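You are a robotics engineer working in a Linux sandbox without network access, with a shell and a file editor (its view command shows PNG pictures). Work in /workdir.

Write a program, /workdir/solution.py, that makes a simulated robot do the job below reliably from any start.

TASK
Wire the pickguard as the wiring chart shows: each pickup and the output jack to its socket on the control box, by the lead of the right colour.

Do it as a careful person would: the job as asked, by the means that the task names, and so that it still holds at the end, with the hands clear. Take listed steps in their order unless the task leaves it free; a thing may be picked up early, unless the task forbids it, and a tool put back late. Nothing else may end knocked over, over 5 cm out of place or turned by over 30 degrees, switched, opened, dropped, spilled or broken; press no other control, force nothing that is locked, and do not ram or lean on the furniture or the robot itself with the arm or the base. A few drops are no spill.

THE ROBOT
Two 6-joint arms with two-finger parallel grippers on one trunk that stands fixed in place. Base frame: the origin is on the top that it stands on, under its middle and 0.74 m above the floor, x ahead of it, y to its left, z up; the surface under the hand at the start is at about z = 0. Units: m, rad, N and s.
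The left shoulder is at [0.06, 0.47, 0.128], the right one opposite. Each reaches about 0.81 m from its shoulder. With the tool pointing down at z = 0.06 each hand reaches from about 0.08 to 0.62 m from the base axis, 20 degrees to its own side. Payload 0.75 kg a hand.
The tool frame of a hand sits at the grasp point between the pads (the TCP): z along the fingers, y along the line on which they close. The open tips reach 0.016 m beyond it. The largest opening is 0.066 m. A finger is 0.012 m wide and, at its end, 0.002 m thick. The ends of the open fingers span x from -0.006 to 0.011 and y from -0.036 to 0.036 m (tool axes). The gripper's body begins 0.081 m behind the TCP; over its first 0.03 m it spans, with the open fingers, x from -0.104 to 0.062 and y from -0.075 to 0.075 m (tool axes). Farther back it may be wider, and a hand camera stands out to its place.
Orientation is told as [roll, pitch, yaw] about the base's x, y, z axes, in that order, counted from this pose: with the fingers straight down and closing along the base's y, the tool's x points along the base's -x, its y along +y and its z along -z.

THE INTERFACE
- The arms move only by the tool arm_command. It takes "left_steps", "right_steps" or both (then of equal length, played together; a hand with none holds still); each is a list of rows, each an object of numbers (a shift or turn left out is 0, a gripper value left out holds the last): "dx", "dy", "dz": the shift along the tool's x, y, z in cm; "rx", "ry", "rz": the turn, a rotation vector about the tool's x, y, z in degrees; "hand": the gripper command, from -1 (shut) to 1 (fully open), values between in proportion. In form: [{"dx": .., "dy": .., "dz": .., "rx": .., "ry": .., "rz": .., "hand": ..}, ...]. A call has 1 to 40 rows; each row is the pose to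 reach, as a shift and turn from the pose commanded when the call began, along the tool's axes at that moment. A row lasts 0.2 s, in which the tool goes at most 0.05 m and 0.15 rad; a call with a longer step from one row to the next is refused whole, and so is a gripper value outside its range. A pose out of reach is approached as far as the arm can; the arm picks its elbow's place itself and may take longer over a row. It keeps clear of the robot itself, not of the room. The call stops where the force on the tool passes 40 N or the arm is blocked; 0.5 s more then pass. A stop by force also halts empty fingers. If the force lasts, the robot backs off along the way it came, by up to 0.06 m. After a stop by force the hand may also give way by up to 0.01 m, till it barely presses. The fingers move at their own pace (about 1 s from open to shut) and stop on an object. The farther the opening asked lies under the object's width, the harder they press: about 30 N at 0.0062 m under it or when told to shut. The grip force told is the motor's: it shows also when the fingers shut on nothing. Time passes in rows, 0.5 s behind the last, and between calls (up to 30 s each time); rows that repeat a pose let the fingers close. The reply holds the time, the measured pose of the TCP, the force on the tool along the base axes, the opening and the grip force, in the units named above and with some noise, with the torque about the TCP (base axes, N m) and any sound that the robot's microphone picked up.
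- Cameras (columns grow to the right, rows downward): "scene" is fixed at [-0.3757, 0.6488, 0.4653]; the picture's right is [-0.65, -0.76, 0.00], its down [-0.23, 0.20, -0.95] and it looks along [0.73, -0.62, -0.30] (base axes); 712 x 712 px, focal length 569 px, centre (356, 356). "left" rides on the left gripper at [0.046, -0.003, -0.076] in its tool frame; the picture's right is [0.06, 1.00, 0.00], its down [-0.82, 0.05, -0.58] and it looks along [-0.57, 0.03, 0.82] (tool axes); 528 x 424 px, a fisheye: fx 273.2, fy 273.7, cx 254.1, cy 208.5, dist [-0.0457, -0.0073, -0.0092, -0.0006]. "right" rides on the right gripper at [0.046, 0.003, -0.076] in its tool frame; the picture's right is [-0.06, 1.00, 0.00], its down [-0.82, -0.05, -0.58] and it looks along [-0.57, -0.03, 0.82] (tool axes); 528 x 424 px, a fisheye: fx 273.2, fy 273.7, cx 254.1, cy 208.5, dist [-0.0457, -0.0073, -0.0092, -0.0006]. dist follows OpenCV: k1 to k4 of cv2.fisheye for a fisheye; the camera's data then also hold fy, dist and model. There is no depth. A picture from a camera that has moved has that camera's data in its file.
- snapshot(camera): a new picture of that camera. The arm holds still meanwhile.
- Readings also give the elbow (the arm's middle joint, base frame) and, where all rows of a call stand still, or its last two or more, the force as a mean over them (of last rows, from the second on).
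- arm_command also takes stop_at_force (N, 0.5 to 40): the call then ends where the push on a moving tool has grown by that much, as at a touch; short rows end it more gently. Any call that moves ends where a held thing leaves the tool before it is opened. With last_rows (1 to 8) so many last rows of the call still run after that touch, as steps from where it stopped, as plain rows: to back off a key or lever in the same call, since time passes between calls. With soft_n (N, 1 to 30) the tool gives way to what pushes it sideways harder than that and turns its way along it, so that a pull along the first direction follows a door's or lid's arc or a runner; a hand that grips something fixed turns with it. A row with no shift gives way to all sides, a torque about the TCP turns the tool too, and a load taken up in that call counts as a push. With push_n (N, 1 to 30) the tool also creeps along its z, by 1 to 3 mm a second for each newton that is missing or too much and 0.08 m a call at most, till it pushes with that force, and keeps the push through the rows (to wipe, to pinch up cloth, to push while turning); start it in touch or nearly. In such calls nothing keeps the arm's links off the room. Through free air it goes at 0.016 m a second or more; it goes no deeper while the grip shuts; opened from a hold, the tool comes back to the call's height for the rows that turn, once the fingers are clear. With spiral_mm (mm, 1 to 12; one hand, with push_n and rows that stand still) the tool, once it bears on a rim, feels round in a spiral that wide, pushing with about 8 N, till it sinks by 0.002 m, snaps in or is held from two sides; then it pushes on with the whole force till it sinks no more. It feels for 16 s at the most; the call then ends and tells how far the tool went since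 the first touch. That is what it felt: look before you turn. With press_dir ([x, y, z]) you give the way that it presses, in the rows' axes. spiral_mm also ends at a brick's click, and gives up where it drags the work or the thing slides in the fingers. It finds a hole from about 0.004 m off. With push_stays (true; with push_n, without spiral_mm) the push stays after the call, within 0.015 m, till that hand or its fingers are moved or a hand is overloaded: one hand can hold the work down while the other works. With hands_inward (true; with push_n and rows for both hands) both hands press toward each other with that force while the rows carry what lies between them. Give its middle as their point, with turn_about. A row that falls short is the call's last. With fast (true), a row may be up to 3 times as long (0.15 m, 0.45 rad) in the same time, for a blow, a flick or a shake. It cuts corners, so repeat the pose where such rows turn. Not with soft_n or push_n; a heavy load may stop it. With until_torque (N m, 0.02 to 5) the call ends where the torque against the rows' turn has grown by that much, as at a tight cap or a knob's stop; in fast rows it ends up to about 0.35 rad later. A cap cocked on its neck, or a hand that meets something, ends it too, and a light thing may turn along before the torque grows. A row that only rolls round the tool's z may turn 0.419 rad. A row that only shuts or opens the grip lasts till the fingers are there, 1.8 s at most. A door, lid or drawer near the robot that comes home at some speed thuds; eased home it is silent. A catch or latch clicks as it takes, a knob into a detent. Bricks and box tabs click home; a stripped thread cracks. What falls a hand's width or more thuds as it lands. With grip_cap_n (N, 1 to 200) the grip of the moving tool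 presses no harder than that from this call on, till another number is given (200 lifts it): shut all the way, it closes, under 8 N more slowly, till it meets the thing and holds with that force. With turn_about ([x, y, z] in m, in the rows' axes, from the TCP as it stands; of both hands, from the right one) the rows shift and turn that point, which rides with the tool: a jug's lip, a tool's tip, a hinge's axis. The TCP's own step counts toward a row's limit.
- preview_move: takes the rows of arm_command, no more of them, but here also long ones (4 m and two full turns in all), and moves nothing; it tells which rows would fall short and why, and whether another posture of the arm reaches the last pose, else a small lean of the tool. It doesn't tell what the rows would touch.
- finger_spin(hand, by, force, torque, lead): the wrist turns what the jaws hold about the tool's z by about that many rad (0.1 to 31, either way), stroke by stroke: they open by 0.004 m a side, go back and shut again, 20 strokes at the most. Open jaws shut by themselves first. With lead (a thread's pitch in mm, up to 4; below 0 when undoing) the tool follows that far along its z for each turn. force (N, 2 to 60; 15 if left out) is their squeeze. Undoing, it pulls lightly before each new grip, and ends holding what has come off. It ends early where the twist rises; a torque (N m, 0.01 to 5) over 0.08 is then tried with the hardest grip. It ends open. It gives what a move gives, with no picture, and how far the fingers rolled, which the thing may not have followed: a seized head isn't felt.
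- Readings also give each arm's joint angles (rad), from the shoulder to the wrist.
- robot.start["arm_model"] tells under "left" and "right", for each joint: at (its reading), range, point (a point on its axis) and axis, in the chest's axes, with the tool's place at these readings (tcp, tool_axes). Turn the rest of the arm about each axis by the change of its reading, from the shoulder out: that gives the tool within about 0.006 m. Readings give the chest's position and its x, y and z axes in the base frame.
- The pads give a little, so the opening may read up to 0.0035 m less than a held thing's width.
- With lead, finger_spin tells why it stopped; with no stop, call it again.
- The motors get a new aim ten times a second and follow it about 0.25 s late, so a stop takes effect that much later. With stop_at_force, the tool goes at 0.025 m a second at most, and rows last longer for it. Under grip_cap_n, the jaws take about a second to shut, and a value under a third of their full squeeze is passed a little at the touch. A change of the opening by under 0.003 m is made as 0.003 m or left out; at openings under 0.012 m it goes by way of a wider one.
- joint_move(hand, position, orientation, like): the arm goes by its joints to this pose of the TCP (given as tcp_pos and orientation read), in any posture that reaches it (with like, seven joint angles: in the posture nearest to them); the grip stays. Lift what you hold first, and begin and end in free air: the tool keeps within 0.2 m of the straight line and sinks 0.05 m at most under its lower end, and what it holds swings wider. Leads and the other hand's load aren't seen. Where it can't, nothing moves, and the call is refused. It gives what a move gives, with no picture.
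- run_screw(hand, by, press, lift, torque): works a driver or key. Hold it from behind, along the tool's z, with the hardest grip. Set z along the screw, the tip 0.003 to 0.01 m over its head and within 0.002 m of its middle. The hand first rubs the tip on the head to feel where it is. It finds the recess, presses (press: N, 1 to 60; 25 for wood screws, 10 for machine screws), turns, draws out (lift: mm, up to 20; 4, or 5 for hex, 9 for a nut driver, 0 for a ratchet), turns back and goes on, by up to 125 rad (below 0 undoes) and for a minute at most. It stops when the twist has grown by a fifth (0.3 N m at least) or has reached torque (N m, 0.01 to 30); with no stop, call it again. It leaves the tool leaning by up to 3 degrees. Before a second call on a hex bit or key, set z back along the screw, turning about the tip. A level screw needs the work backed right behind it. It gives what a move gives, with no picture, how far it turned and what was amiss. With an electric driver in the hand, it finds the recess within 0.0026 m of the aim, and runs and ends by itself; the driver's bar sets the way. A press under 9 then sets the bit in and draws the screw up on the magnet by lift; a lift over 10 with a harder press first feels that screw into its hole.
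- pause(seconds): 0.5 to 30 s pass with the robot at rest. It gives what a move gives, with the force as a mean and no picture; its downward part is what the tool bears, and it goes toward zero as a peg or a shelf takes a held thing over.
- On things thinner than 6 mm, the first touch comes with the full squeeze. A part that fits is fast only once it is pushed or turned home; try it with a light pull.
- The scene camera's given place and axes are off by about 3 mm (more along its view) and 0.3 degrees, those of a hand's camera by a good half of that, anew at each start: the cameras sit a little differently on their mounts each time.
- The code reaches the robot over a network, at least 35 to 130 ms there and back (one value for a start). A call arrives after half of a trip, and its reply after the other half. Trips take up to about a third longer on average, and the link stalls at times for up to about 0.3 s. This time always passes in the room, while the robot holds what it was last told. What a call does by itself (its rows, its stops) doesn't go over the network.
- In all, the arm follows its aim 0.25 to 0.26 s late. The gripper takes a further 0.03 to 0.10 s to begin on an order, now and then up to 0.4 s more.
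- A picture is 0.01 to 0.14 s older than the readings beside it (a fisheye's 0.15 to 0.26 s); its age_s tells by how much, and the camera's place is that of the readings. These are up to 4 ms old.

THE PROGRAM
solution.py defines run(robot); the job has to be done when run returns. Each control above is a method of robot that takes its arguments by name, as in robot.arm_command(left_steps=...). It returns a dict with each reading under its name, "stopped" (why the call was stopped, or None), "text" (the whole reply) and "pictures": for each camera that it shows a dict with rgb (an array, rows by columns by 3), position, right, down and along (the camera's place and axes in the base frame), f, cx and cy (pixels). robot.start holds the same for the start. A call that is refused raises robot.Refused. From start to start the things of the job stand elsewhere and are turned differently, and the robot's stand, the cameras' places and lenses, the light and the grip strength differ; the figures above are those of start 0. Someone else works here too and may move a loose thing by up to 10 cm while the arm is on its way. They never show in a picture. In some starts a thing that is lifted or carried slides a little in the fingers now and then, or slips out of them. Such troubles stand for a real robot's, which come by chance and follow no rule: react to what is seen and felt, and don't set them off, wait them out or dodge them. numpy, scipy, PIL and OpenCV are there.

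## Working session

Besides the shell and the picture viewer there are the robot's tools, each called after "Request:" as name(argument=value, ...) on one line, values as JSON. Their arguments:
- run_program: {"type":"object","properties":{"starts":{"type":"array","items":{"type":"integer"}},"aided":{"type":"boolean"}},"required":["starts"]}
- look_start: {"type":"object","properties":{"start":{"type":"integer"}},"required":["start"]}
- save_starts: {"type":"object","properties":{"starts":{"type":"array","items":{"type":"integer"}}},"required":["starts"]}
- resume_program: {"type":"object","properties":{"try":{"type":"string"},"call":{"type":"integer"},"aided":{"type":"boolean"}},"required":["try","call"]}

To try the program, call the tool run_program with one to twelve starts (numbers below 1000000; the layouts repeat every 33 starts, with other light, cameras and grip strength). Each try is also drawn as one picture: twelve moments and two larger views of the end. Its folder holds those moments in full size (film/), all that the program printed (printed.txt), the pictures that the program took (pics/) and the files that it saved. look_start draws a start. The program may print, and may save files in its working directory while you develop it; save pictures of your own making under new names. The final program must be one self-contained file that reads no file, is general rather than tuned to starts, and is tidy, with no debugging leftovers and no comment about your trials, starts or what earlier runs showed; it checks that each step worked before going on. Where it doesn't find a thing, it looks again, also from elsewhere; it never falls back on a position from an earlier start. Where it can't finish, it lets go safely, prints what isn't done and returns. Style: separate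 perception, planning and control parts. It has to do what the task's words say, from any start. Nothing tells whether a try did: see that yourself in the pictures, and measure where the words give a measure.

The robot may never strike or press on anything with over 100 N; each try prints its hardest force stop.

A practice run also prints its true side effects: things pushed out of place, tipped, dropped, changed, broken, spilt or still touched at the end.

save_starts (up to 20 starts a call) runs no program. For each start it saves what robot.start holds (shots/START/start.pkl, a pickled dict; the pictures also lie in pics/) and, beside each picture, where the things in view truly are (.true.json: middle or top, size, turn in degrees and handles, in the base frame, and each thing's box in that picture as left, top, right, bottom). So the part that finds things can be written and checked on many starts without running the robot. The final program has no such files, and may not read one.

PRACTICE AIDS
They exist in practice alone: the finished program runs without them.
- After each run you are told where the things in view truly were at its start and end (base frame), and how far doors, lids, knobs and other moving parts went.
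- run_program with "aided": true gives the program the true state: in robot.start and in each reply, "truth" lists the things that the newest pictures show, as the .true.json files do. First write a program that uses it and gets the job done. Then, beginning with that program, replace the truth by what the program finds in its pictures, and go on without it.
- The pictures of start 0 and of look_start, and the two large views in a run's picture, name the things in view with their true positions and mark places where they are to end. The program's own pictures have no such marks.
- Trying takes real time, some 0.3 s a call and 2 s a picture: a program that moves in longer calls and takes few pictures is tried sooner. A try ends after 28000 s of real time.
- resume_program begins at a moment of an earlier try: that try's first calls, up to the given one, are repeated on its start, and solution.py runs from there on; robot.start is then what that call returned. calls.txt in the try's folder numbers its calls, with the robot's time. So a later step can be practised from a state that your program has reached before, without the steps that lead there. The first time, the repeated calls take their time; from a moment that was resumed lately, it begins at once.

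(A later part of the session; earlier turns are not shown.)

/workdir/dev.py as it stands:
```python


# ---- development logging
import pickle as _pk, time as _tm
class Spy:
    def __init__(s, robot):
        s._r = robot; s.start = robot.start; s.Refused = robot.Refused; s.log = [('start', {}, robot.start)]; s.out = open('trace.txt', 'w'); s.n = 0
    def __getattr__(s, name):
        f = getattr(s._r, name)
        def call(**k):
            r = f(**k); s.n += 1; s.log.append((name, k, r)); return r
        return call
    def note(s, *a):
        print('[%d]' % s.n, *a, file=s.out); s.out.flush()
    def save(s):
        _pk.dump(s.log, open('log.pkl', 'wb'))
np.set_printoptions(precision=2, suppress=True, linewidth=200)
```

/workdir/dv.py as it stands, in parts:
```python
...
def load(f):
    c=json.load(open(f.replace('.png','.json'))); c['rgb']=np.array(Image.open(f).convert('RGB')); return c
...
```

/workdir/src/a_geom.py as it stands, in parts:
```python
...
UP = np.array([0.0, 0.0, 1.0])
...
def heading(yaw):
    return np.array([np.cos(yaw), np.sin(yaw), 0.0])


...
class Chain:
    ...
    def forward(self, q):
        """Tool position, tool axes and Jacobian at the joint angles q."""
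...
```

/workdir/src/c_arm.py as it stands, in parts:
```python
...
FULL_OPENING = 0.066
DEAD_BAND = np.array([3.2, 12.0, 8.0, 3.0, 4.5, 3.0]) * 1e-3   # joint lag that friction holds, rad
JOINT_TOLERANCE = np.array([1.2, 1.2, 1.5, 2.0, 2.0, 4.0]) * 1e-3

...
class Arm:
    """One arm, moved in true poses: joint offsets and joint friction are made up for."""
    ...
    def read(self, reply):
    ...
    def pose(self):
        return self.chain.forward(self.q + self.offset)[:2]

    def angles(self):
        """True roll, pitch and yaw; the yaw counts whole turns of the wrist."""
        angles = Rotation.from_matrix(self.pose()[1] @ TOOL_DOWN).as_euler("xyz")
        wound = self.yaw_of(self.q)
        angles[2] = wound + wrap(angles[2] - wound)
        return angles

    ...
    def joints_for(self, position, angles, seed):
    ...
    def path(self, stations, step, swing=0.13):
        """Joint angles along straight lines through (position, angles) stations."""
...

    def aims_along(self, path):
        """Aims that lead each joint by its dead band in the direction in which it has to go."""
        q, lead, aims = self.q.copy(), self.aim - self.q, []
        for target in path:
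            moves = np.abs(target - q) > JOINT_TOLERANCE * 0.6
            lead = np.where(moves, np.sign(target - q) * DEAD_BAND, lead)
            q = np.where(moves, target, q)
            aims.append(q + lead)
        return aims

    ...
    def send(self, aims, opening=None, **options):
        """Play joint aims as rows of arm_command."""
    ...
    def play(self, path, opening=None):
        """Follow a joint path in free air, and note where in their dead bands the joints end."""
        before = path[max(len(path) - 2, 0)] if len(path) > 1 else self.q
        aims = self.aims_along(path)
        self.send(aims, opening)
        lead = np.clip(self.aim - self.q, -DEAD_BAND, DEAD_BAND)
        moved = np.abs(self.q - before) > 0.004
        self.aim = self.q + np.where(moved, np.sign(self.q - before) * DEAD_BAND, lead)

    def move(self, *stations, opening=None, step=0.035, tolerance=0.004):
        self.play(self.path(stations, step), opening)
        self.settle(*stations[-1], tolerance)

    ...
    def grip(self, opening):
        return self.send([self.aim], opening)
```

View /workdir/v/m.png

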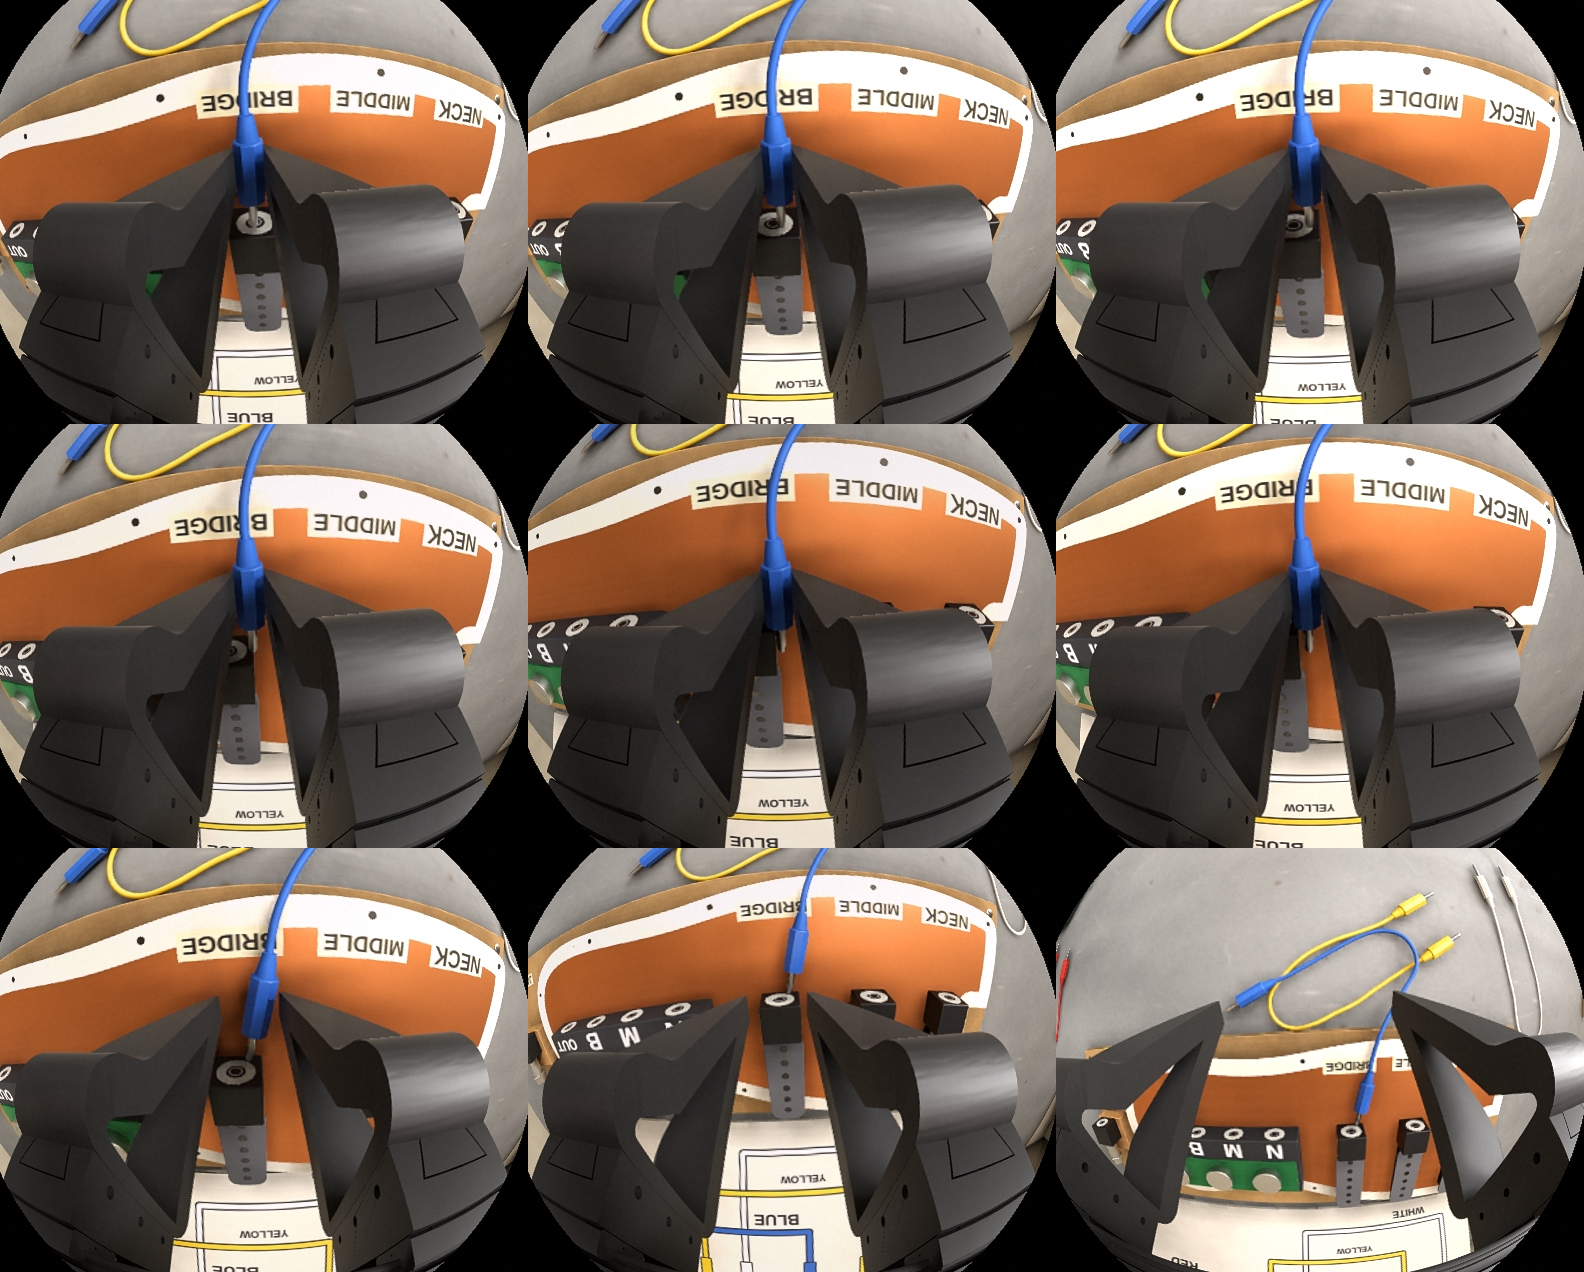

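View /workdir/start0/pics/000_scene.png

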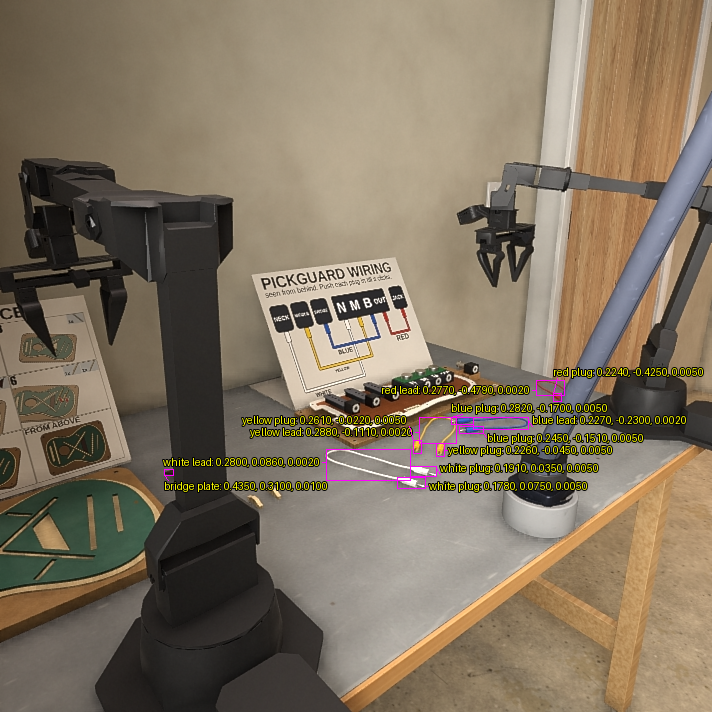

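```bash
cd /workdir && python3 - <<'E'
import re
s=open('src/c_arm.py').read()
s=s.replace('''DEAD_BAND = np.array([3.2, 12.0, 8.0, 3.0, 4.5, 3.0]) * 1e-3   # joint lag that friction holds, rad
''','''DEAD_BAND = np.array([3.0, 0.0, 7.0, 3.0, 4.0, 3.0]) * 1e-3    # joint lag that friction holds, rad
SHOULDER_BAND = 0.032                                           # the same for the shoulder, per m of reach
STIFFNESS = np.array([78.0, 150.0, 125.0, 55.0, 58.0, 6.3])     # N m per rad of joint lag
''')
s=s.replace('''    def aims_along(self, path):''','''    def band(self, q):
        reach = np.linalg.norm(self.chain.forward(q)[0][:2] - self.chain.points[0, :2])
        return DEAD_BAND + np.eye(6)[1] * SHOULDER_BAND * reach

    def aims_along(self, path):''')
s=s.replace("np.sign(target - q) * DEAD_BAND, lead)","np.sign(target - q) * self.band(target), lead)")
s=s.replace('''        lead = np.clip(self.aim - self.q, -DEAD_BAND, DEAD_BAND)
        moved = np.abs(self.q - before) > 0.004
        self.aim = self.q + np.where(moved, np.sign(self.q - before) * DEAD_BAND, lead)''','''        band = self.band(self.q)
        lead = np.clip(self.aim - self.q, -band, band)
        moved = (self.q - before) * np.sign(lead) > 0.002
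        self.aim = self.q + np.where(moved, np.sign(lead) * band, lead)''')
open('src/c_arm.py','w').write(s)
E
cat > exp3.py <<'E'
def run(robot):
    robot=Spy(robot)
    try: exp(robot)
    finally: robot.save()
def exp(robot):
    a=Arm(robot,'right'); a.offset=np.array([27.7,0.01,-4.12,-50.86,-6.91,-8.81])/1000
    def mv(p,ang,**k):
        n=robot.n; a.move((np.array(p),np.array(ang)),**k)
        robot.note('mv',np.array(p)*1000,'err',(a.pose()[0]-p)*1000,(a.angles()-ang)*1000,'calls',robot.n-n,'F',a.force,a.width,a.reply['stopped'])
    def snap(c='right'):
        r=robot.snapshot(camera=c); robot.note('snap',c,[(t['centre'],t['yaw'],t['tilt']) for t in r['truth'] if t['name']=='blue plug'])
    def extra(r): return [l for l in r['text'].split('\n') if not l.startswith(('left','right_','chest','time','right joint'))],[k for k in r if not k.startswith(('left','right_','chest','time','text','stopped','pictures','truth'))]
    yaw=np.radians(63); c=np.array([0.245,-0.151,0])-0.0015*heading(yaw)
    mv(c+UP*0.06,(0,0,yaw),opening=0.03)
    mv(c+UP*0.03,(0,0,yaw),tolerance=0.001)
    mv(c+UP*0.018,(0,0,yaw),tolerance=0.0008)
    a.grip(0)
    mv(c+UP*0.08,(0,0,yaw))
    by=0.0104; s=np.array([0.4021,-0.1648,0.0404])+0.060*heading(by+np.pi/2)
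    ax=heading(by); lat=heading(by+np.pi/2); ang=np.array([0,0,by])
    mv(s-0.06*ax+UP*0.05,ang)
    def rel(): return (a.pose()[0]-s)@np.c_[ax,lat,UP]*1000
    def attempt(dy,dz,fmax,verbose=False):
        o=s+lat*dy+UP*(0.012+dz)
        mv(o-0.048*ax,ang,tolerance=0.003)
        for d in (0.043,0.039,0.036,0.033,0.0305,0.028):
            a.play([a.joints_for(o-d*ax,ang,a.q)])
            if verbose: robot.note('  glide',d*1000,rel(),a.angles()*1000)
        snap()
        lead=a.aim-a.q; F=0; pre=rel()
        for i in range(30):
            x=rel()[0]/1000
            q=a.joints_for(o+(x+0.002)*ax,ang,a.q)
            J=a.chain.forward(q+a.offset)[2]
            w=np.r_[F*ax,np.cross(-0.012*UP,F*ax)]
            r=a.send([q+lead+J.T@w/STIFFNESS])
            robot.note('  push F',F,rel(),'ang',a.angles()*1000,'Fr',a.force,r['stopped'],*extra(r))
            if r['stopped']: break
            if rel()[0]/1000-x<0.0007:
                if F>=fmax: break
                F+=2.5
            if fmax<10 and rel()[0]>-22: break
        robot.note('RESULT',dy*1000,dz*1000,'pre',pre,'end',rel(),F)
        snap()
        a.send([a.q+lead]); 
    for dy,dz in [(0,0.003),(0,0.0015),(0,-0.003),(0,-0.0015),(0.003,0),(0.0015,0),(-0.003,0),(-0.0015,0)]:
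        attempt(dy,dz,5,dz>0)
        a.play(a.path([(a.pose()[0]-0.012*ax,a.angles())],0.004))
    attempt(0,0,25,True)
    a.grip(0.022); snap()
    mv(s-0.014*heading(by)+UP*0.06,(0,0,by)); snap(); a.grip(0.066)
    mv(np.array([0.3,-0.13,0.13]),(0,0.3,by)); snap(); snap('scene')
E
cat src/a_geom.py src/c_arm.py dev.py exp3.py > solution.py
```

```text
(no output)
```

Request:
run_program(starts=[0], aided=true)

```text
start 0: the program ran to its end; ended at 137 s after 172 calls; force stops 1, the hardest at 40 N; side effects: none; picture: runs/011_start0/film.png
truly, at the start (base frame, m): white lead middle [0.28, 0.086, 0.002]; white plug middle [0.191, 0.035, 0.005], turned 108.0 degrees; white plug middle [0.178, 0.075, 0.005], turned 107.0 degrees; yellow lead middle [0.288, -0.111, 0.002]; yellow plug middle [0.226, -0.045, 0.005], turned 33.0 degrees; yellow plug middle [0.261, -0.022, 0.005], turned 33.0 degrees; blue lead middle [0.227, -0.23, 0.002]; blue plug middle [0.245, -0.151, 0.005], turned -27.0 degrees; blue plug middle [0.282, -0.17, 0.005], turned -27.0 degrees; red lead middle [0.277, -0.479, 0.002]; red plug middle [0.203, -0.461, 0.005], turned 60.0 degrees; red plug middle [0.224, -0.425, 0.005], turned 60.0 degrees; long tone bar middle [0.315, 0.37, 0.007], turned 0.0 degrees; bridge plate middle [0.435, 0.31, 0.01], turned 0.0 degrees; plate rest middle [0.435, 0.31, 0.004], turned -90.0 degrees; short tone bar middle [0.305, 0.33, 0.006], turned 0.0 degrees
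truly, at the end (base frame, m): white lead middle [0.28, 0.086, 0.002]; white plug middle [0.191, 0.035, 0.005], turned 108.0 degrees; white plug middle [0.178, 0.075, 0.005], turned 107.0 degrees; yellow lead middle [0.288, -0.111, 0.002]; yellow plug middle [0.226, -0.045, 0.005], turned 33.0 degrees; yellow plug middle [0.261, -0.022, 0.005], turned 33.0 degrees; blue lead middle [0.29, -0.104, 0.015]; blue plug middle [0.388, -0.106, 0.038], turned -90.0 degrees; blue plug middle [0.302, -0.189, 0.006], turned -145.0 degrees; red lead middle [0.277, -0.479, 0.002]; red plug middle [0.203, -0.461, 0.005], turned 60.0 degrees; red plug middle [0.224, -0.425, 0.005], turned 60.0 degrees; long tone bar middle [0.315, 0.37, 0.007], turned 0.0 degrees; bridge plate middle [0.435, 0.31, 0.01], turned 0.0 degrees; plate rest middle [0.435, 0.31, 0.004], turned -90.0 degrees; short tone bar middle [0.305, 0.33, 0.006], turned 0.0 degrees
```

```bash
cd /workdir && cut -c1-200 runs/011_start0/trace.txt | sed 's/None \[\] \[\]//' | grep -v snap
```

```text
[2] mv [ 244.32 -152.34   60.  ] err [0.27 2.05 1.94] [-5.51 -8.93 11.17] calls 2 F [ 2.2  3.2 -4.5] 0.03 None
[8] mv [ 244.32 -152.34   30.  ] err [ 0.67  0.25 -0.02] [ 1.16  1.37 -4.27] calls 6 F [-4.4 -5.7  1.8] 0.03 None
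[9] mv [ 244.32 -152.34   18.  ] err [-0.13 -0.26 -0.13] [ 1.12 -5.49 -3.59] calls 1 F [-0.5 -0.2  3.2] 0.03 None
[11] mv [ 244.32 -152.34   80.  ] err [-0.29  1.26 -0.29] [  0.87 -10.44   0.25] calls 1 F [ 0.2  0.5 -6.2] 0.009 None
[12] mv [ 341.48 -105.43   90.4 ] err [ 1.48 -0.23 -3.14] [-9.65  0.08 -3.21] calls 1 F [-6.9 -8.4 -1.4] 0.009 None
[13] mv [ 353.48 -105.3    55.4 ] err [-0.27 -1.25  0.83] [-1.5   2.06  1.32] calls 1 F [1.9 0.5 3.4] 0.009 None
[14]   glide 43.0 [-44.89   0.75  14.67] [-0.83  2.    9.54]
[15]   glide 39.0 [-38.6   -0.09  15.26] [-1.87  2.34  9.56]
[16]   glide 36.0 [-36.45  -0.86  14.61] [0.26 0.76 9.93]
[17]   glide 33.0 [-33.81   1.61  14.84] [ 4.57 -3.31 11.31]
[18]   glide 30.5 [-29.06   0.02  15.13] [-1.26  2.3   8.33]
[19]   glide 28.0 [-28.38   0.35  14.53] [-1.4   2.16  9.87]
[21]   push F 0 [-26.98   0.44  15.28] ang [0.99 2.65 9.31] Fr [-3.1 -1.4  0.9] None [] ["right joints allow a turn about the tool's z of"]
[22]   push F 0 [-25.23   0.16  15.43] ang [ 3.22  0.2  10.49] Fr [-7.6 -7.6 -0.5] None [] ["right joints allow a turn about the tool's z of"]
[23]   push F 0 [-24.79   0.8   15.1 ] ang [ 1.42  1.88 11.65] Fr [-9.5 -9.5 -0.7] None [] ["right joints allow a turn about the tool's z of"]
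[24]   push F 2.5 [-24.7    0.81  15.18] ang [ 0.83  5.42 11.79] Fr [-13.2 -10.6  -0.5] None [] ["right joints allow a turn about the tool's z of"]
[25]   push F 5.0 [-24.68   1.11  15.2 ] ang [ 1.09  4.51 12.57] Fr [-8.  -1.1  1.8] None [] ["right joints allow a turn about the tool's z of"]
[25] RESULT 0 3.0 pre [-28.38   0.35  14.53] end [-24.68   1.11  15.2 ] 5.0
[29] mv [ 353.48 -105.3    53.9 ] err [0.2  0.16 0.61] [ 0.35 -0.89 -2.68] calls 1 F [ 8.8 10.5 -1.4] 0.009 None
[30]   glide 43.0 [-42.14  -1.02  12.38] [ 0.4  -2.98 18.16]
[31]   glide 39.0 [-39.87  -0.67  13.07] [-2.11  7.3   9.85]
[32]   glide 36.0 [-37.26   0.31  13.51] [-2.95 -0.56 15.33]
[33]   glide 33.0 [-32.58  -1.12  13.48] [1.81 3.88 5.72]
[34]   glide 30.5 [-29.88   0.16  13.12] [-0.8  -0.26 11.1 ]
[35]   glide 28.0 [-26.37  -1.98  13.21] [-0.16 -0.57  9.52]
[37]   push F 0 [-24.85   0.32  13.21] ang [-1.46  0.91 10.13] Fr [-9.  -8.6 -1. ] None [] ["right joints allow a turn about the tool's z of"]
[38]   push F 0 [-24.85   0.78  13.28] ang [-3.72  4.28  9.96] Fr [-10.3  -8.6  -0.9] None [] ["right joints allow a turn about the tool's z of"]
[39]   push F 2.5 [-24.75   1.57  13.27] ang [-3.73  6.87 11.4 ] Fr [-8.6 -5.5  0.8] None [] ["right joints allow a turn about the tool's z of"]
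[40]   push F 5.0 [-24.68   1.74  13.29] ang [-3.29  6.52  9.48] Fr [-11.2  -4.9   2.6] None [] ["right joints allow a turn about the tool's z of"]
[40] RESULT 0 1.5 pre [-26.37  -1.98  13.21] end [-24.68   1.74  13.29] 5.0
[44] mv [ 353.48 -105.3    49.4 ] err [-0.55  1.32  0.29] [ 0.21  3.06 -2.37] calls 1 F [ 7.1  7.5 -3.4] 0.009 None
[52]   push F 0 [-25.14  -0.59   9.25] ang [ 2.43  3.43 14.76] Fr [-8.3 -8.5 -0.7] None [] ["right joints allow a turn about the tool's z of"]
[53]   push F 0 [-23.93   0.01   9.15] ang [ 1.23  4.5  16.76] Fr [-9.  -9.3 -1.2] None [] ["right joints allow a turn about the tool's z of"]
[54]   push F 0 [-23.93   0.51   9.25] ang [ 0.94  7.23 16.01] Fr [-11.2 -10.2   1. ] None [] ["right joints allow a turn about the tool's z of"]
[55]   push F 2.5 [-23.5    0.92   9.69] ang [-1.74  9.62 13.94] Fr [-15.  -11.    1.3] None [] ["right joints allow a turn about the tool's z of"]
[56]   push F 5.0 [-23.37   1.06   9.8 ] ang [-1.67  9.5  10.95] Fr [-15.3  -8.4   1.4] None [] ["right joints allow a turn about the tool's z of"]
[56] RESULT 0 -3.0 pre [-27.62  -0.47   8.37] end [-23.37   1.06   9.8 ] 5.0
[60] mv [ 353.48 -105.3    50.9 ] err [-1.67  1.86  0.76] [ 4.7  -4.29  2.6 ] calls 1 F [ 8.7  9.5 -2. ] 0.009 None
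[68]   push F 0 [-25.29   0.56  10.29] ang [-1.38  1.32 15.86] Fr [-7.8 -7.5 -0.6] None [] ["right joints allow a turn about the tool's z of"]
[69]   push F 0 [-23.31   0.13  10.48] ang [-1.5   0.72 16.63] Fr [-7.8 -7.6 -0.5] None [] ["right joints allow a turn about the tool's z of"]
[70]   push F 0 [-22.57   0.54  10.16] ang [-5.58  5.69 18.3 ] Fr [ -9.9 -10.4   0.2] None [] ["right joints allow a turn about the tool's z of"]
[71]   push F 0 [-22.32   0.5   10.21] ang [-6.11  5.99 17.97] Fr [-10.2 -10.3   0.3] None [] ["right joints allow a turn about the tool's z of"]
[72]   push F 2.5 [-21.14   0.4   10.4 ] ang [-3.43  3.58 14.02] Fr [-9.9 -7.2  1.1] None [] ["right joints allow a turn about the tool's z of"]
[72] RESULT 0 -1.5 pre [-27.42   0.19  10.02] end [-21.14   0.4   10.4 ] 2.5
[76] mv [ 353.45 -102.3    52.4 ] err [-1.    1.53 -0.77] [ 1.95 -0.79  1.27] calls 1 F [ 5.5  6.8 -3. ] 0.009 None
[84]   push F 0 [-26.24   2.96  12.02] ang [0.46 0.65 8.04] Fr [-7.  -9.  -0.5] None [] ["right joints allow a turn about the tool's z of"]
[85]   push F 0 [-24.73   3.61  11.98] ang [-1.19  1.9   8.69] Fr [-8.9 -8.4 -0.3] None [] ["right joints allow a turn about the tool's z of"]
[86]   push F 0 [-24.7    3.98  12.02] ang [-4.76  5.2  10.05] Fr [-9.3 -9.3 -1. ] None [] ["right joints allow a turn about the tool's z of"]
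[87]   push F 2.5 [-24.66   4.04  12.05] ang [-4.23  7.01 12.79] Fr [-12.1  -8.6   1.3] None [] ["right joints allow a turn about the tool's z of"]
[88]   push F 5.0 [-24.63   4.37  12.17] ang [-3.87  6.84 13.1 ] Fr [-14.7  -9.4   0.7] None [] ["right joints allow a turn about the tool's z of"]
[88] RESULT 3.0 0 pre [-28.71   2.61  11.94] end [-24.63   4.37  12.17] 5.0
[92] mv [ 353.46 -103.8    52.4 ] err [-1.24  1.73 -0.51] [-5.81  1.86  0.27] calls 1 F [ 7.7 10.6 -1.5] 0.009 None
[100]   push F 0 [-27.3    2.14  12.81] ang [ 1.32 -3.96  8.85] Fr [-8.1 -8.2 -0.9] None [] ["right joints allow a turn about the tool's z of"]
[101]   push F 0 [-25.12   2.63  12.24] ang [ 2.85 -5.19 10.06] Fr [-7.8 -9.3 -1.2] None [] ["right joints allow a turn about the tool's z of"]
[102]   push F 0 [-24.74   3.32  11.92] ang [ 1.42 -1.64  9.05] Fr [-9.8 -9.5 -0.2] None [] ["right joints allow a turn about the tool's z of"]
[103]   push F 2.5 [-24.73   4.61  11.96] ang [ 3.05  0.92 16.45] Fr [-8.8 -4.1  0.4] None [] ["right joints allow a turn about the tool's z of"]
[104]   push F 5.0 [-24.71   4.72  11.97] ang [ 3.09  0.93 15.56] Fr [-12.1  -4.8   1.4] None [] ["right joints allow a turn about the tool's z of"]
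[104] RESULT 1.5 0 pre [-29.02   1.2   11.63] end [-24.71   4.72  11.97] 5.0
[108] mv [ 353.51 -108.3    52.4 ] err [-1.3   0.27  0.56] [ 0.73 -3.84 -2.36] calls 1 F [ 9.4  9.4 -2.1] 0.009 None
[116]   push F 0 [-26.2   -4.34  11.23] ang [-4.08  2.72 11.12] Fr [-5.1 -5.9  0.5] None [] ["right joints allow a turn about the tool's z of"]
[117]   push F 2.5 [-24.62  -6.06  10.36] ang [-8.1   6.8   5.94] Fr [-6.  -4.   2.3] None [] ["right joints allow a turn about the tool's z of"]
[118]   push F 2.5 [-24.55  -5.79  10.02] ang [-8.01  6.82  6.14] Fr [-12.1  -8.9   1.1] None [] ["right joints allow a turn about the tool's z of"]
[119]   push F 5.0 [-24.52  -5.02   9.71] ang [-8.54  7.74  6.92] Fr [-14.1 -10.5   0.1] None [] ["right joints allow a turn about the tool's z of"]
[119] RESULT -3.0 0 pre [-26.25  -1.72  14.47] end [-24.52  -5.02   9.71] 5.0
[123] mv [ 353.49 -106.8    52.4 ] err [-0.8   1.24 -0.18] [0.38 0.54 1.44] calls 1 F [ 9.3 10.6 -2.6] 0.009 None
[131]   push F 0 [-26.18  -1.1   11.62] ang [-0.6   1.3  12.56] Fr [-7.3 -6.9 -1.6] None [] ["right joints allow a turn about the tool's z of"]
[132]   push F 0 [-24.88  -1.52  11.59] ang [-0.88  1.74 11.85] Fr [-8.7 -8.2 -0.8] None [] ["right joints allow a turn about the tool's z of"]
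[133]   push F 0 [-24.78  -1.35  11.32] ang [-2.91  3.61 15.92] Fr [-9.1 -9.2 -0.1] None [] ["right joints allow a turn about the tool's z of"]
[134]   push F 2.5 [-24.03  -0.66  10.8 ] ang [-2.24  2.93 13.75] Fr [-10.6  -8.1  -1. ] None [] ["right joints allow a turn about the tool's z of"]
[135]   push F 2.5 [-23.01   0.29  10.45] ang [-1.87  1.35 14.21] Fr [-10.2  -7.9  -2.6] None [] ["right joints allow a turn about the tool's z of"]
[136]   push F 2.5 [-22.81   0.49  10.14] ang [-2.46  1.87 14.18] Fr [-11.   -8.6  -2.3] None [] ["right joints allow a turn about the tool's z of"]
[137]   push F 5.0 [-21.16   0.61  10.44] ang [ 1.9  -2.19 11.89] Fr [-6.4 -2.7 -1.5] None [] ["right joints allow a turn about the tool's z of"]
[137] RESULT -1.5 0 pre [-27.57  -0.82  11.71] end [-21.16   0.61  10.44] 5.0
[141] mv [ 353.48 -105.3    52.4 ] err [0.94 1.86 0.22] [ 2.72 -4.88  5.67] calls 1 F [ 8.7 10.4 -1.6] 0.009 None
[142]   glide 43.0 [-42.73  -1.71  10.64] [0.55 5.07 5.96]
[143]   glide 39.0 [-38.45  -0.14  11.83] [-2.5  -0.41  7.3 ]
[144]   glide 36.0 [-35.8    0.46  12.17] [0.72 4.92 7.89]
[145]   glide 33.0 [-32.59  -0.47  12.41] [ 0.49 -1.19 10.39]
[146]   glide 30.5 [-32.47  -0.03  11.81] [-0.47  0.24 10.45]
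[147]   glide 28.0 [-27.29  -0.44  11.01] [-0.38  0.29  8.67]
[149]   push F 0 [-25.72   0.4   11.99] ang [-0.93  0.24  9.69] Fr [-8.5 -8.7 -0.7] None [] ["right joints allow a turn about the tool's z of"]
[150]   push F 0 [-24.43   0.29  11.74] ang [-1.33  0.52  9.6 ] Fr [-9.4 -9.3 -1.2] None [] ["right joints allow a turn about the tool's z of"]
[151]   push F 0 [-24.41   0.3   11.83] ang [-2.57  3.58 11.44] Fr [-8.5 -8.3 -0.6] None [] ["right joints allow a turn about the tool's z of"]
[152]   push F 2.5 [-24.12   0.71  11.68] ang [-1.41  7.42 14.74] Fr [-7.1 -3.9 -0.4] None [] ["right joints allow a turn about the tool's z of"]
[153]   push F 5.0 [-24.04   1.04  11.44] ang [-1.08  6.81  9.22] Fr [-10.7  -4.9  -0.6] None [] ["right joints allow a turn about the tool's z of"]
[154]   push F 7.5 [-23.8    1.16  11.38] ang [-2.13  5.45  9.35] Fr [-14.9  -7.1  -1.7] None [] ["right joints allow a turn about the tool's z of"]
[155]   push F 10.0 [-23.3    1.2   11.07] ang [-2.4   5.4  11.82] Fr [-21.6 -11.   -3.4] None [] ["right joints allow a turn about the tool's z of"]
[156]   push F 12.5 [-17.14   0.81  12.75] ang [ 7.42 -7.51  8.2 ] Fr [-21.4 -10.5  -3. ] None [] ["right joints allow a turn about the tool's z of"]
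[157]   push F 12.5 [-16.76   1.29  12.71] ang [-3.58  2.42  8.3 ] Fr [-29.1 -18.3  -0.6] None [] ["right joints allow a turn about the tool's z of"]
[158]   push F 15.0 [-14.23   1.17  12.82] ang [-2.44 -6.08  9.55] Fr [-24.8 -11.5  -0.1] None [] ["right joints allow a turn about the tool's z of"]
[159]   push F 15.0 [-11.93   1.27  12.76] ang [-0.46 -7.63 10.05] Fr [-30.2 -17.1  -0.2] None [] ["right joints allow a turn about the tool's z of"]
[160]   push F 15.0 [-9.67  1.07 12.46] ang [ 0.8  -9.07  9.55] Fr [-30.7 -17.9  -2.5] None [] ["right joints allow a turn about the tool's z of"]
[161]   push F 15.0 [-6.37  0.96 12.47] ang [-0.56 -9.01 10.11] Fr [-31.9 -18.6  -2.2] None [] ["right joints allow a turn about the tool's z of"]
[162]   push F 15.0 [-6.58  0.68 12.32] ang [-8.7  -1.54 10.  ] Fr [6.3 6.6 4.3] stopped in row 1 (right hand): the force on the tool passed its limit at 40 N (the readings are from after the stop); t
[162] RESULT 0 0 pre [-27.29  -0.44  11.01] end [-6.58  0.68 12.32] 15.0
[167] mv [ 387.48 -104.95  100.4 ] err [ 0.55  1.52 -1.78] [-1.93  2.69 -2.59] calls 1 F [ 0.9  1.2 -6.3] 0.022 None
[170] mv [ 300. -130.  130.] err [0.41 1.77 1.68] [ 10.22 -17.27   6.7 ] calls 1 F [ 9.   9.2 -1.3] 0.0658 None
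```

```bash
cd /workdir && grep snap runs/011_start0/trace.txt | cut -c1-120; python3 - <<'E'
import pickle
L=pickle.load(open('runs/011_start0/log.pkl','rb'))
for i in (156,157,158,159,160,161,162):
    t=L[i][2]['text']; print(i,[l for l in t.split('\n') if not l.startswith(('left','chest','right_tcp','right_ori','right joint','right_el'))])
print(L[162][2]['text'])
E
python3 - <<'E'
import glob,cv2,numpy as np
fs=sorted(glob.glob('/workdir/runs/011_start0/pics/*right.png'))
sel=[fs[i] for i in (7,8,17,18,19,20)]
ims=[cv2.resize(cv2.imread(f)[90:260,190:320],None,fx=4,fy=4,interpolation=cv2.INTER_CUBIC) for f in sel]
cv2.imwrite('/workdir/v/m.png',np.vstack([np.hstack(ims[:3]),np.hstack(ims[3:])])); print(sel)
E
```

```text
[20] snap right [([0.376, -0.106, 0.043], -90.0, 90), ([0.295, -0.177, 0.005], -144.0, 90)]
[26] snap right [([0.38, -0.105, 0.043], -90.0, 90), ([0.296, -0.178, 0.005], -144.0, 90)]
[36] snap right [([0.378, -0.108, 0.042], -90.0, 90), ([0.296, -0.179, 0.005], -144.0, 90)]
[41] snap right [([0.38, -0.105, 0.042], -90.0, 90), ([0.296, -0.179, 0.005], -144.0, 90)]
[51] snap right [([0.377, -0.107, 0.037], -90.0, 90), ([0.298, -0.181, 0.006], -144.0, 90)]
[57] snap right [([0.381, -0.106, 0.038], -90.0, 89), ([0.297, -0.181, 0.006], -144.0, 90)]
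[67] snap right [([0.377, -0.106, 0.038], -91.0, 90), ([0.298, -0.183, 0.006], -144.0, 90)]
[73] snap right [([0.383, -0.106, 0.039], -90.0, 90), ([0.298, -0.183, 0.006], -144.0, 90)]
[83] snap right [([0.376, -0.104, 0.04], -90.0, 90), ([0.298, -0.184, 0.006], -144.0, 90)]
[89] snap right [([0.38, -0.102, 0.04], -90.0, 90), ([0.299, -0.184, 0.006], -145.0, 90)]
[99] snap right [([0.375, -0.105, 0.04], -90.0, 90), ([0.299, -0.184, 0.006], -143.0, 90)]
[105] snap right [([0.38, -0.102, 0.04], -90.0, 90), ([0.299, -0.185, 0.006], -145.0, 90)]
[115] snap right [([0.378, -0.108, 0.043], -90.0, 91), ([0.3, -0.187, 0.005], -145.0, 90)]
[120] snap right [([0.38, -0.112, 0.038], -90.0, 90), ([0.3, -0.187, 0.006], -145.0, 90)]
[130] snap right [([0.377, -0.107, 0.04], -90.0, 90), ([0.3, -0.188, 0.006], -143.0, 90)]
[138] snap right [([0.383, -0.106, 0.039], -90.0, 90), ([0.301, -0.188, 0.006], -145.0, 90)]
[148] snap right [([0.377, -0.107, 0.039], -90.0, 90), ([0.301, -0.189, 0.006], -143.0, 90)]
[163] snap right [([0.389, -0.106, 0.039], -91.0, 88), ([0.301, -0.189, 0.006], -145.0, 90)]
[166] snap right [([0.388, -0.106, 0.038], -90.0, 91), ([0.302, -0.189, 0.006], -145.0, 90)]
[168] snap right [([0.388, -0.106, 0.038], -90.0, 91), ([0.302, -0.189, 0.006], -145.0, 90)]
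[171] snap right [([0.388, -0.106, 0.038], -90.0, 91), ([0.302, -0.189, 0.006], -145.0, 90)]
[172] snap scene [([0.388, -0.106, 0.038], -90.0, 91), ([0.302, -0.189, 0.006], -145.0, 90)]
156 ['time: 125.9', 'right_force: [-21.4, -10.5, -3.0]', 'right_ft_torque: [0.31, 0.15, -0.09]', 'right_gripper_width: 0.009', 'right_finger_force: 29.6', 'right_joint angles: [0.819, 0.538, 0.0, 1.386, 0.051, 1.22, 0.846]']
157 ['time: 126.7', 'right_force: [-29.1, -18.3, -0.6]', 'right_ft_torque: [0.3, 0.17, -0.19]', 'right_gripper_width: 0.009', 'right_finger_force: 30.1', 'right_joint angles: [0.819, 0.55, 0.0, 1.365, 0.051, 1.243, 0.846]']
158 ['time: 127.5', 'right_force: [-24.8, -11.5, -0.1]', 'right_ft_torque: [-0.14, 0.6, -0.21]', 'right_gripper_width: 0.0092', 'right_finger_force: 29.6', 'right_joint angles: [0.817, 0.552, 0.0, 1.363, 0.045, 1.237, 0.845]']
159 ['time: 128.4', 'right_force: [-30.2, -17.1, -0.2]', 'right_ft_torque: [0.09, 0.38, -0.2]', 'right_gripper_width: 0.0092', 'right_finger_force: 29.5', 'right_joint angles: [0.813, 0.555, 0.0, 1.356, 0.045, 1.237, 0.841]']
160 ['time: 129.2', 'right_force: [-30.7, -17.9, -2.5]', 'right_ft_torque: [0.25, 0.19, -0.23]', 'right_gripper_width: 0.009', 'right_finger_force: 29.8', 'right_joint angles: [0.81, 0.559, 0.0, 1.351, 0.045, 1.237, 0.838]']
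161 ['time: 130.0', 'right_force: [-31.9, -18.6, -2.2]', 'right_ft_torque: [0.24, -0.25, -0.15]', 'right_gripper_width: 0.009', 'right_finger_force: 29.9', 'right_joint angles: [0.805, 0.567, 0.0, 1.337, 0.044, 1.244, 0.833]']
162 ['time: 131.1', 'right_force: [6.3, 6.6, 4.3]', 'right_ft_torque: [-0.26, 0.11, -0.01]', 'right_gripper_width: 0.009', 'right_finger_force: 30.3', 'right_joint angles: [0.805, 0.572, 0.0, 1.326, 0.044, 1.26, 0.833]', 'stops so far: 1, the hardest at 40 N', 'stopped in row 1 (right hand): the force on the tool passed its limit at 40 N (the readings are from after the stop); the commanded pose is now the measured one']
time: 131.1
left_tcp_pos: [0.3964, 0.4707, 0.2646]
left_orientation: [0.0, 0.017, -0.002]
left_force: [-0.3, -0.2, -0.5]
left_ft_torque: [-0.01, 0.02, 0.01]
left_gripper_width: 0.066
left_finger_force: 0.0
left_joint angles: [-0.002, -0.059, 0.0, 1.518, 0.0, 1.7, -0.003]
left_elbow: [0.1019, 0.47, 0.431]
right_tcp_pos: [0.3962, -0.1087, 0.0517]
right_orientation: [0.016, 0.04, -0.042]
right_force: [6.3, 6.6, 4.3]
right_ft_torque: [-0.26, 0.11, -0.01]
right_gripper_width: 0.009
right_finger_force: 30.3
right_joint angles: [0.805, 0.572, 0.0, 1.326, 0.044, 1.26, 0.833]
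right_elbow: [0.2071, -0.3171, 0.3481]
right joints allow a turn about the tool's z of: [2.094, -3.84]
chest position: [0.0002, -0.0002, 0.1281]
chest axes: [[1.0, 0.0, 0.0001], [0.0, 1.0, 0.0], [-0.0001, 0.0, 1.0]]
stops so far: 1, the hardest at 40 N
stopped in row 1 (right hand): the force on the tool passed its limit at 40 N (the readings are from after the stop); the commanded pose is now the measured one
['/workdir/runs/011_start0/pics/077_right.png', '/workdir/runs/011_start0/pics/084_right.png', '/workdir/runs/011_start0/pics/169_right.png', '/workdir/runs/011_start0/pics/186_right.png', '/workdir/runs/011_start0/pics/189_right.png', '/workdir/runs/011_start0/pics/192_right.png']
```

View /workdir/v/m.png

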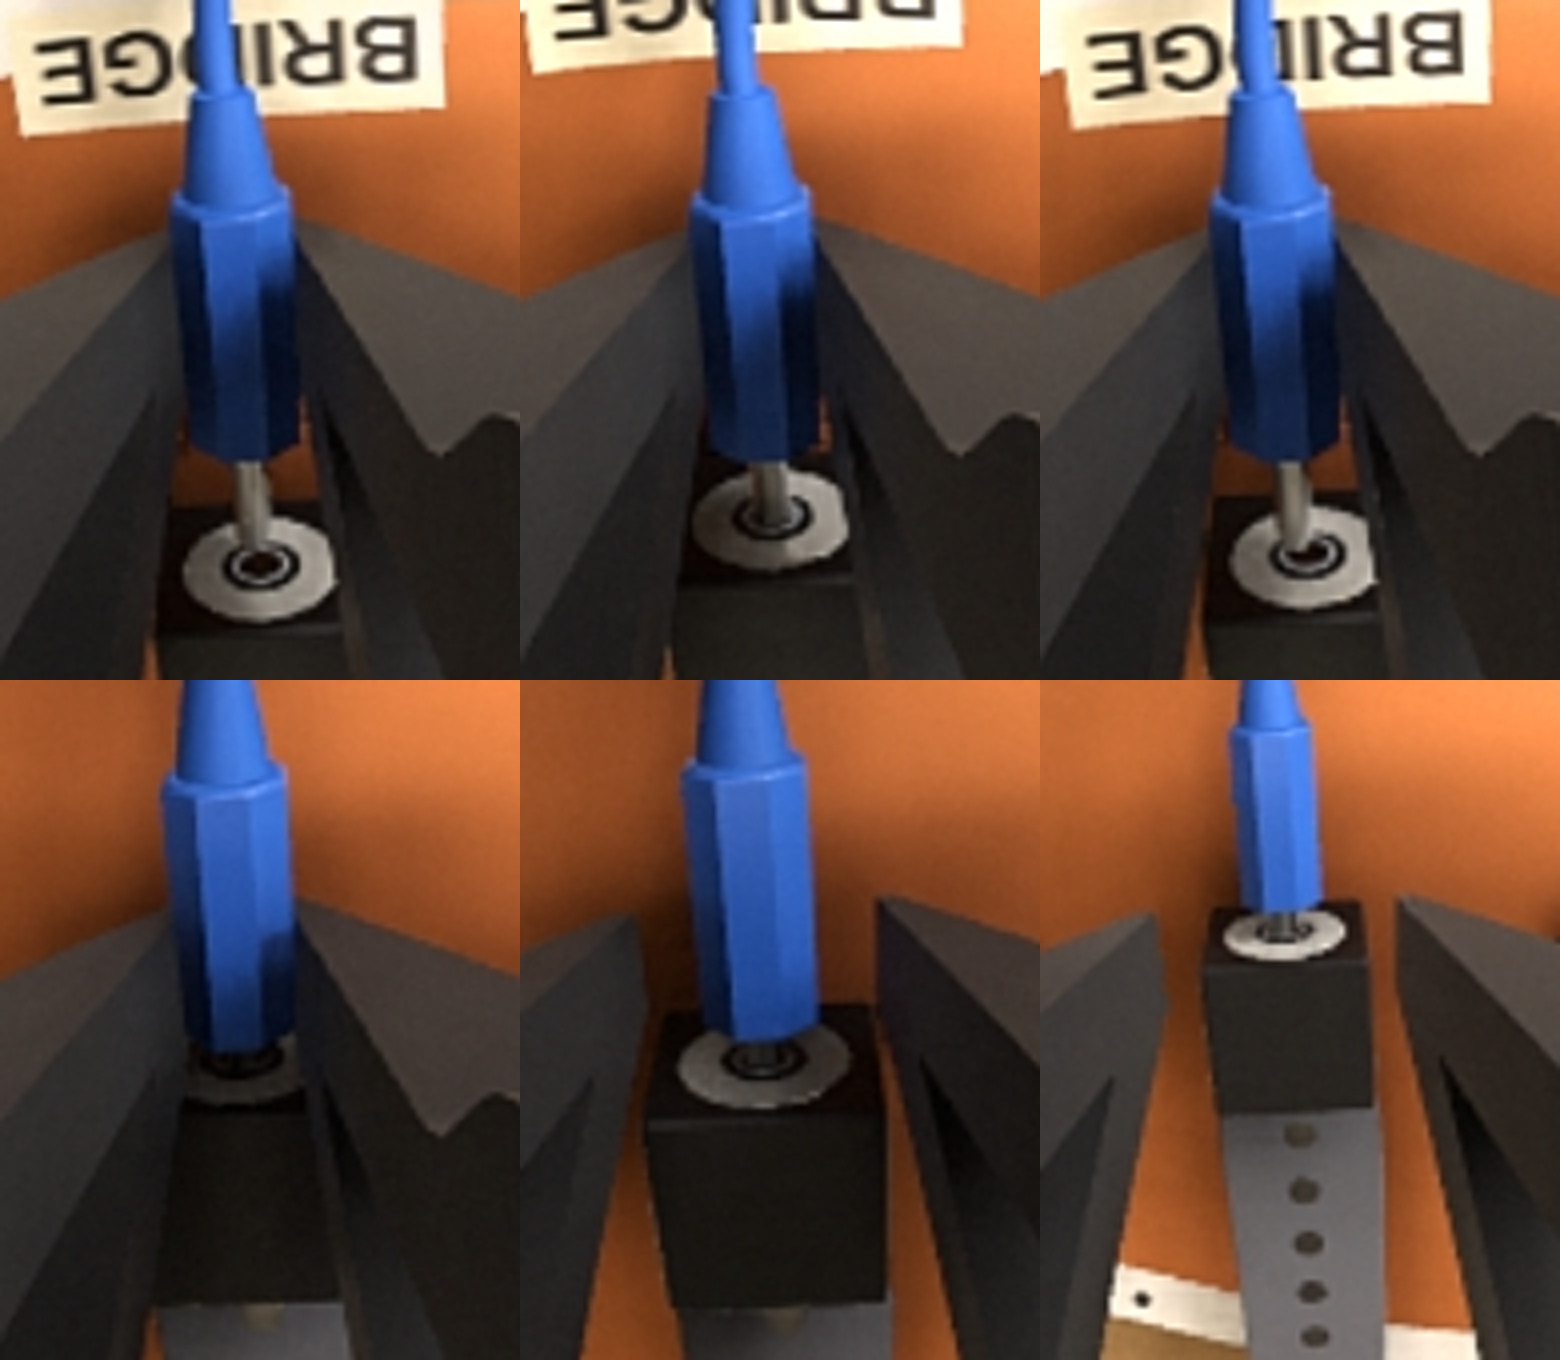

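```bash
cd /workdir && sed -n '1,3p;134,142p;160,175p' runs/011_start0/calls.txt | cut -c1-170
cat > exp4.py <<'E'
def run(robot):
    robot=Spy(robot)
    try: exp(robot)
    finally: robot.save()
def exp(robot):
    a=Arm(robot,'right'); a.offset=np.array([27.7,0.01,-4.12,-50.86,-6.91,-8.81])/1000
    def mv(p,ang,**k):
        n=robot.n; a.move((np.array(p),np.array(ang)),**k)
        robot.note('mv',np.array(p)*1000,'err',(a.pose()[0]-p)*1000,(a.angles()-ang)*1000,'calls',robot.n-n,'F',a.force,a.width,a.reply['stopped'])
    def snap(c='right'):
        r=robot.snapshot(camera=c); robot.note('snap',c,[(t['centre'],t['yaw'],t['tilt']) for t in r['truth'] if t['name']=='blue plug'][:1])
    def extra(r): return [l for l in r['text'].split('\n') if not l.startswith(('left','right_','chest','time','right joint'))],[k for k in r if not k.startswith(('left','right','chest','time','text','stopped','pictures','truth'))]
    yaw=np.radians(63); c=np.array([0.245,-0.151,0])-0.0015*heading(yaw)
    mv(c+UP*0.06,(0,0,yaw),opening=0.03)
    mv(c+UP*0.03,(0,0,yaw),tolerance=0.001)
    mv(c+UP*0.018,(0,0,yaw),tolerance=0.0008)
    a.grip(0)
    mv(c+UP*0.08,(0,0,yaw))
    by=0.0104; s=np.array([0.4021,-0.1648,0.0404])+0.060*heading(by+np.pi/2)
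    ax=heading(by); lat=heading(by+np.pi/2); ang=np.array([0,0,by])
    mv(s-0.06*ax+UP*0.05,ang)
    def rel(): return (a.pose()[0]-s)@np.c_[ax,lat,UP]*1000
    o=s+lat*0.0004+UP*(0.0103)
    mv(o-0.052*ax,ang,tolerance=0.003)
    a.play(a.path([(o-0.040*ax,ang)],0.004)); robot.note('g',rel())
    a.play(a.path([(o-0.033*ax,ang)],0.004)); robot.note('g',rel())
    a.play(a.path([(o-0.028*ax,ang)],0.004)); robot.note('g',rel())
    snap()
    lead=a.aim-a.q; F=0; pre=rel()
    for i in range(40):
        x=rel()[0]/1000
        q=a.joints_for(o+(x+0.002)*ax,ang,a.q)
        J=a.chain.forward(q+a.offset)[2]
        w=np.r_[F*ax,np.cross(-0.012*UP,F*ax)]
        r=a.send([q+lead+J.T@w/STIFFNESS])
        robot.note('  push F',F,rel(),'ang',a.angles()*1000,'Fr',a.force,r['stopped'],*extra(r))
        snap()
        if r['stopped']: break
        if rel()[0]>-9: break
        if rel()[0]/1000-x<0.0007:
            if F>=17: break
            F+=1.5
    a.send([a.q+lead]); snap()
    x=rel()[0]/1000
    for F in np.arange(0,-20,-1.5):
        q=a.joints_for(o+(x-0.001)*ax,ang,a.q)
        J=a.chain.forward(q+a.offset)[2]
        w=np.r_[F*ax,np.cross(-0.012*UP,F*ax)]
        r=a.send([q-lead+J.T@w/STIFFNESS])
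        robot.note('  pull F',F,rel(),'ang',a.angles()*1000,'Fr',a.force,r['stopped'],*extra(r))
        snap()
        if rel()[0]/1000<x-0.006: break
E
cat src/a_geom.py src/c_arm.py dev.py exp4.py > solution.py
```

```text
1 2.4 s arm_command
2 3.2 s arm_command
3 4.1 s arm_command
134 108.4 s arm_command
135 109.2 s arm_command
136 110.1 s arm_command
137 110.9 s arm_command
138 111.0 s snapshot
139 112.0 s arm_command
140 113.2 s arm_command
141 114.0 s arm_command
142 114.8 s arm_command
160 129.2 s arm_command
161 130.0 s arm_command
162 131.1 s arm_command
163 131.2 s snapshot
164 132.0 s arm_command
165 133.0 s arm_command
166 133.1 s snapshot
167 134.2 s arm_command
168 134.3 s snapshot
169 135.9 s arm_command
170 137.2 s arm_command
171 137.3 s snapshot
172 137.4 s snapshot
```

Request:
run_program(starts=[0], aided=true)

```text
start 0: the program ran to its end; ended at 40 s after 63 calls; force stops 0; side effects: guard blue lead a is still touched; picture: runs/012_start0/film.png
truly, at the start (base frame, m): white lead middle [0.28, 0.086, 0.002]; white plug middle [0.191, 0.035, 0.005], turned 108.0 degrees; white plug middle [0.178, 0.075, 0.005], turned 107.0 degrees; yellow lead middle [0.288, -0.111, 0.002]; yellow plug middle [0.226, -0.045, 0.005], turned 33.0 degrees; yellow plug middle [0.261, -0.022, 0.005], turned 33.0 degrees; blue lead middle [0.227, -0.23, 0.002]; blue plug middle [0.245, -0.151, 0.005], turned -27.0 degrees; blue plug middle [0.282, -0.17, 0.005], turned -27.0 degrees; red lead middle [0.277, -0.479, 0.002]; red plug middle [0.203, -0.461, 0.005], turned 60.0 degrees; red plug middle [0.224, -0.425, 0.005], turned 60.0 degrees; long tone bar middle [0.315, 0.37, 0.007], turned 0.0 degrees; bridge plate middle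 [0.435, 0.31, 0.01], turned 0.0 degrees; plate rest middle [0.435, 0.31, 0.004], turned -90.0 degrees; short tone bar middle [0.305, 0.33, 0.006], turned 0.0 degrees
truly, at the end (base frame, m): white lead middle [0.28, 0.086, 0.002]; white plug middle [0.191, 0.035, 0.005], turned 108.0 degrees; white plug middle [0.178, 0.075, 0.005], turned 107.0 degrees; yellow lead middle [0.289, -0.111, 0.002]; yellow plug middle [0.226, -0.045, 0.005], turned 33.0 degrees; yellow plug middle [0.261, -0.022, 0.005], turned 33.0 degrees; blue lead middle [0.285, -0.098, 0.016]; blue plug middle [0.381, -0.105, 0.039], turned -90.0 degrees; blue plug middle [0.298, -0.181, 0.006], turned -144.0 degrees; red lead middle [0.277, -0.479, 0.002]; red plug middle [0.224, -0.425, 0.005], turned 60.0 degrees; wiring chart middle [0.634, -0.16, 0.133], turned -90.0 degrees; long tone bar middle [0.315, 0.37, 0.007], turned 0.0 degrees; bridge plate middle [0.435, 0.31, 0.01], turned 0.0 degrees; plate rest middle [0.435, 0.31, 0.004], turned -90.0 degrees; short tone bar middle [0.305, 0.33, 0.006], turned 0.0 degrees
```

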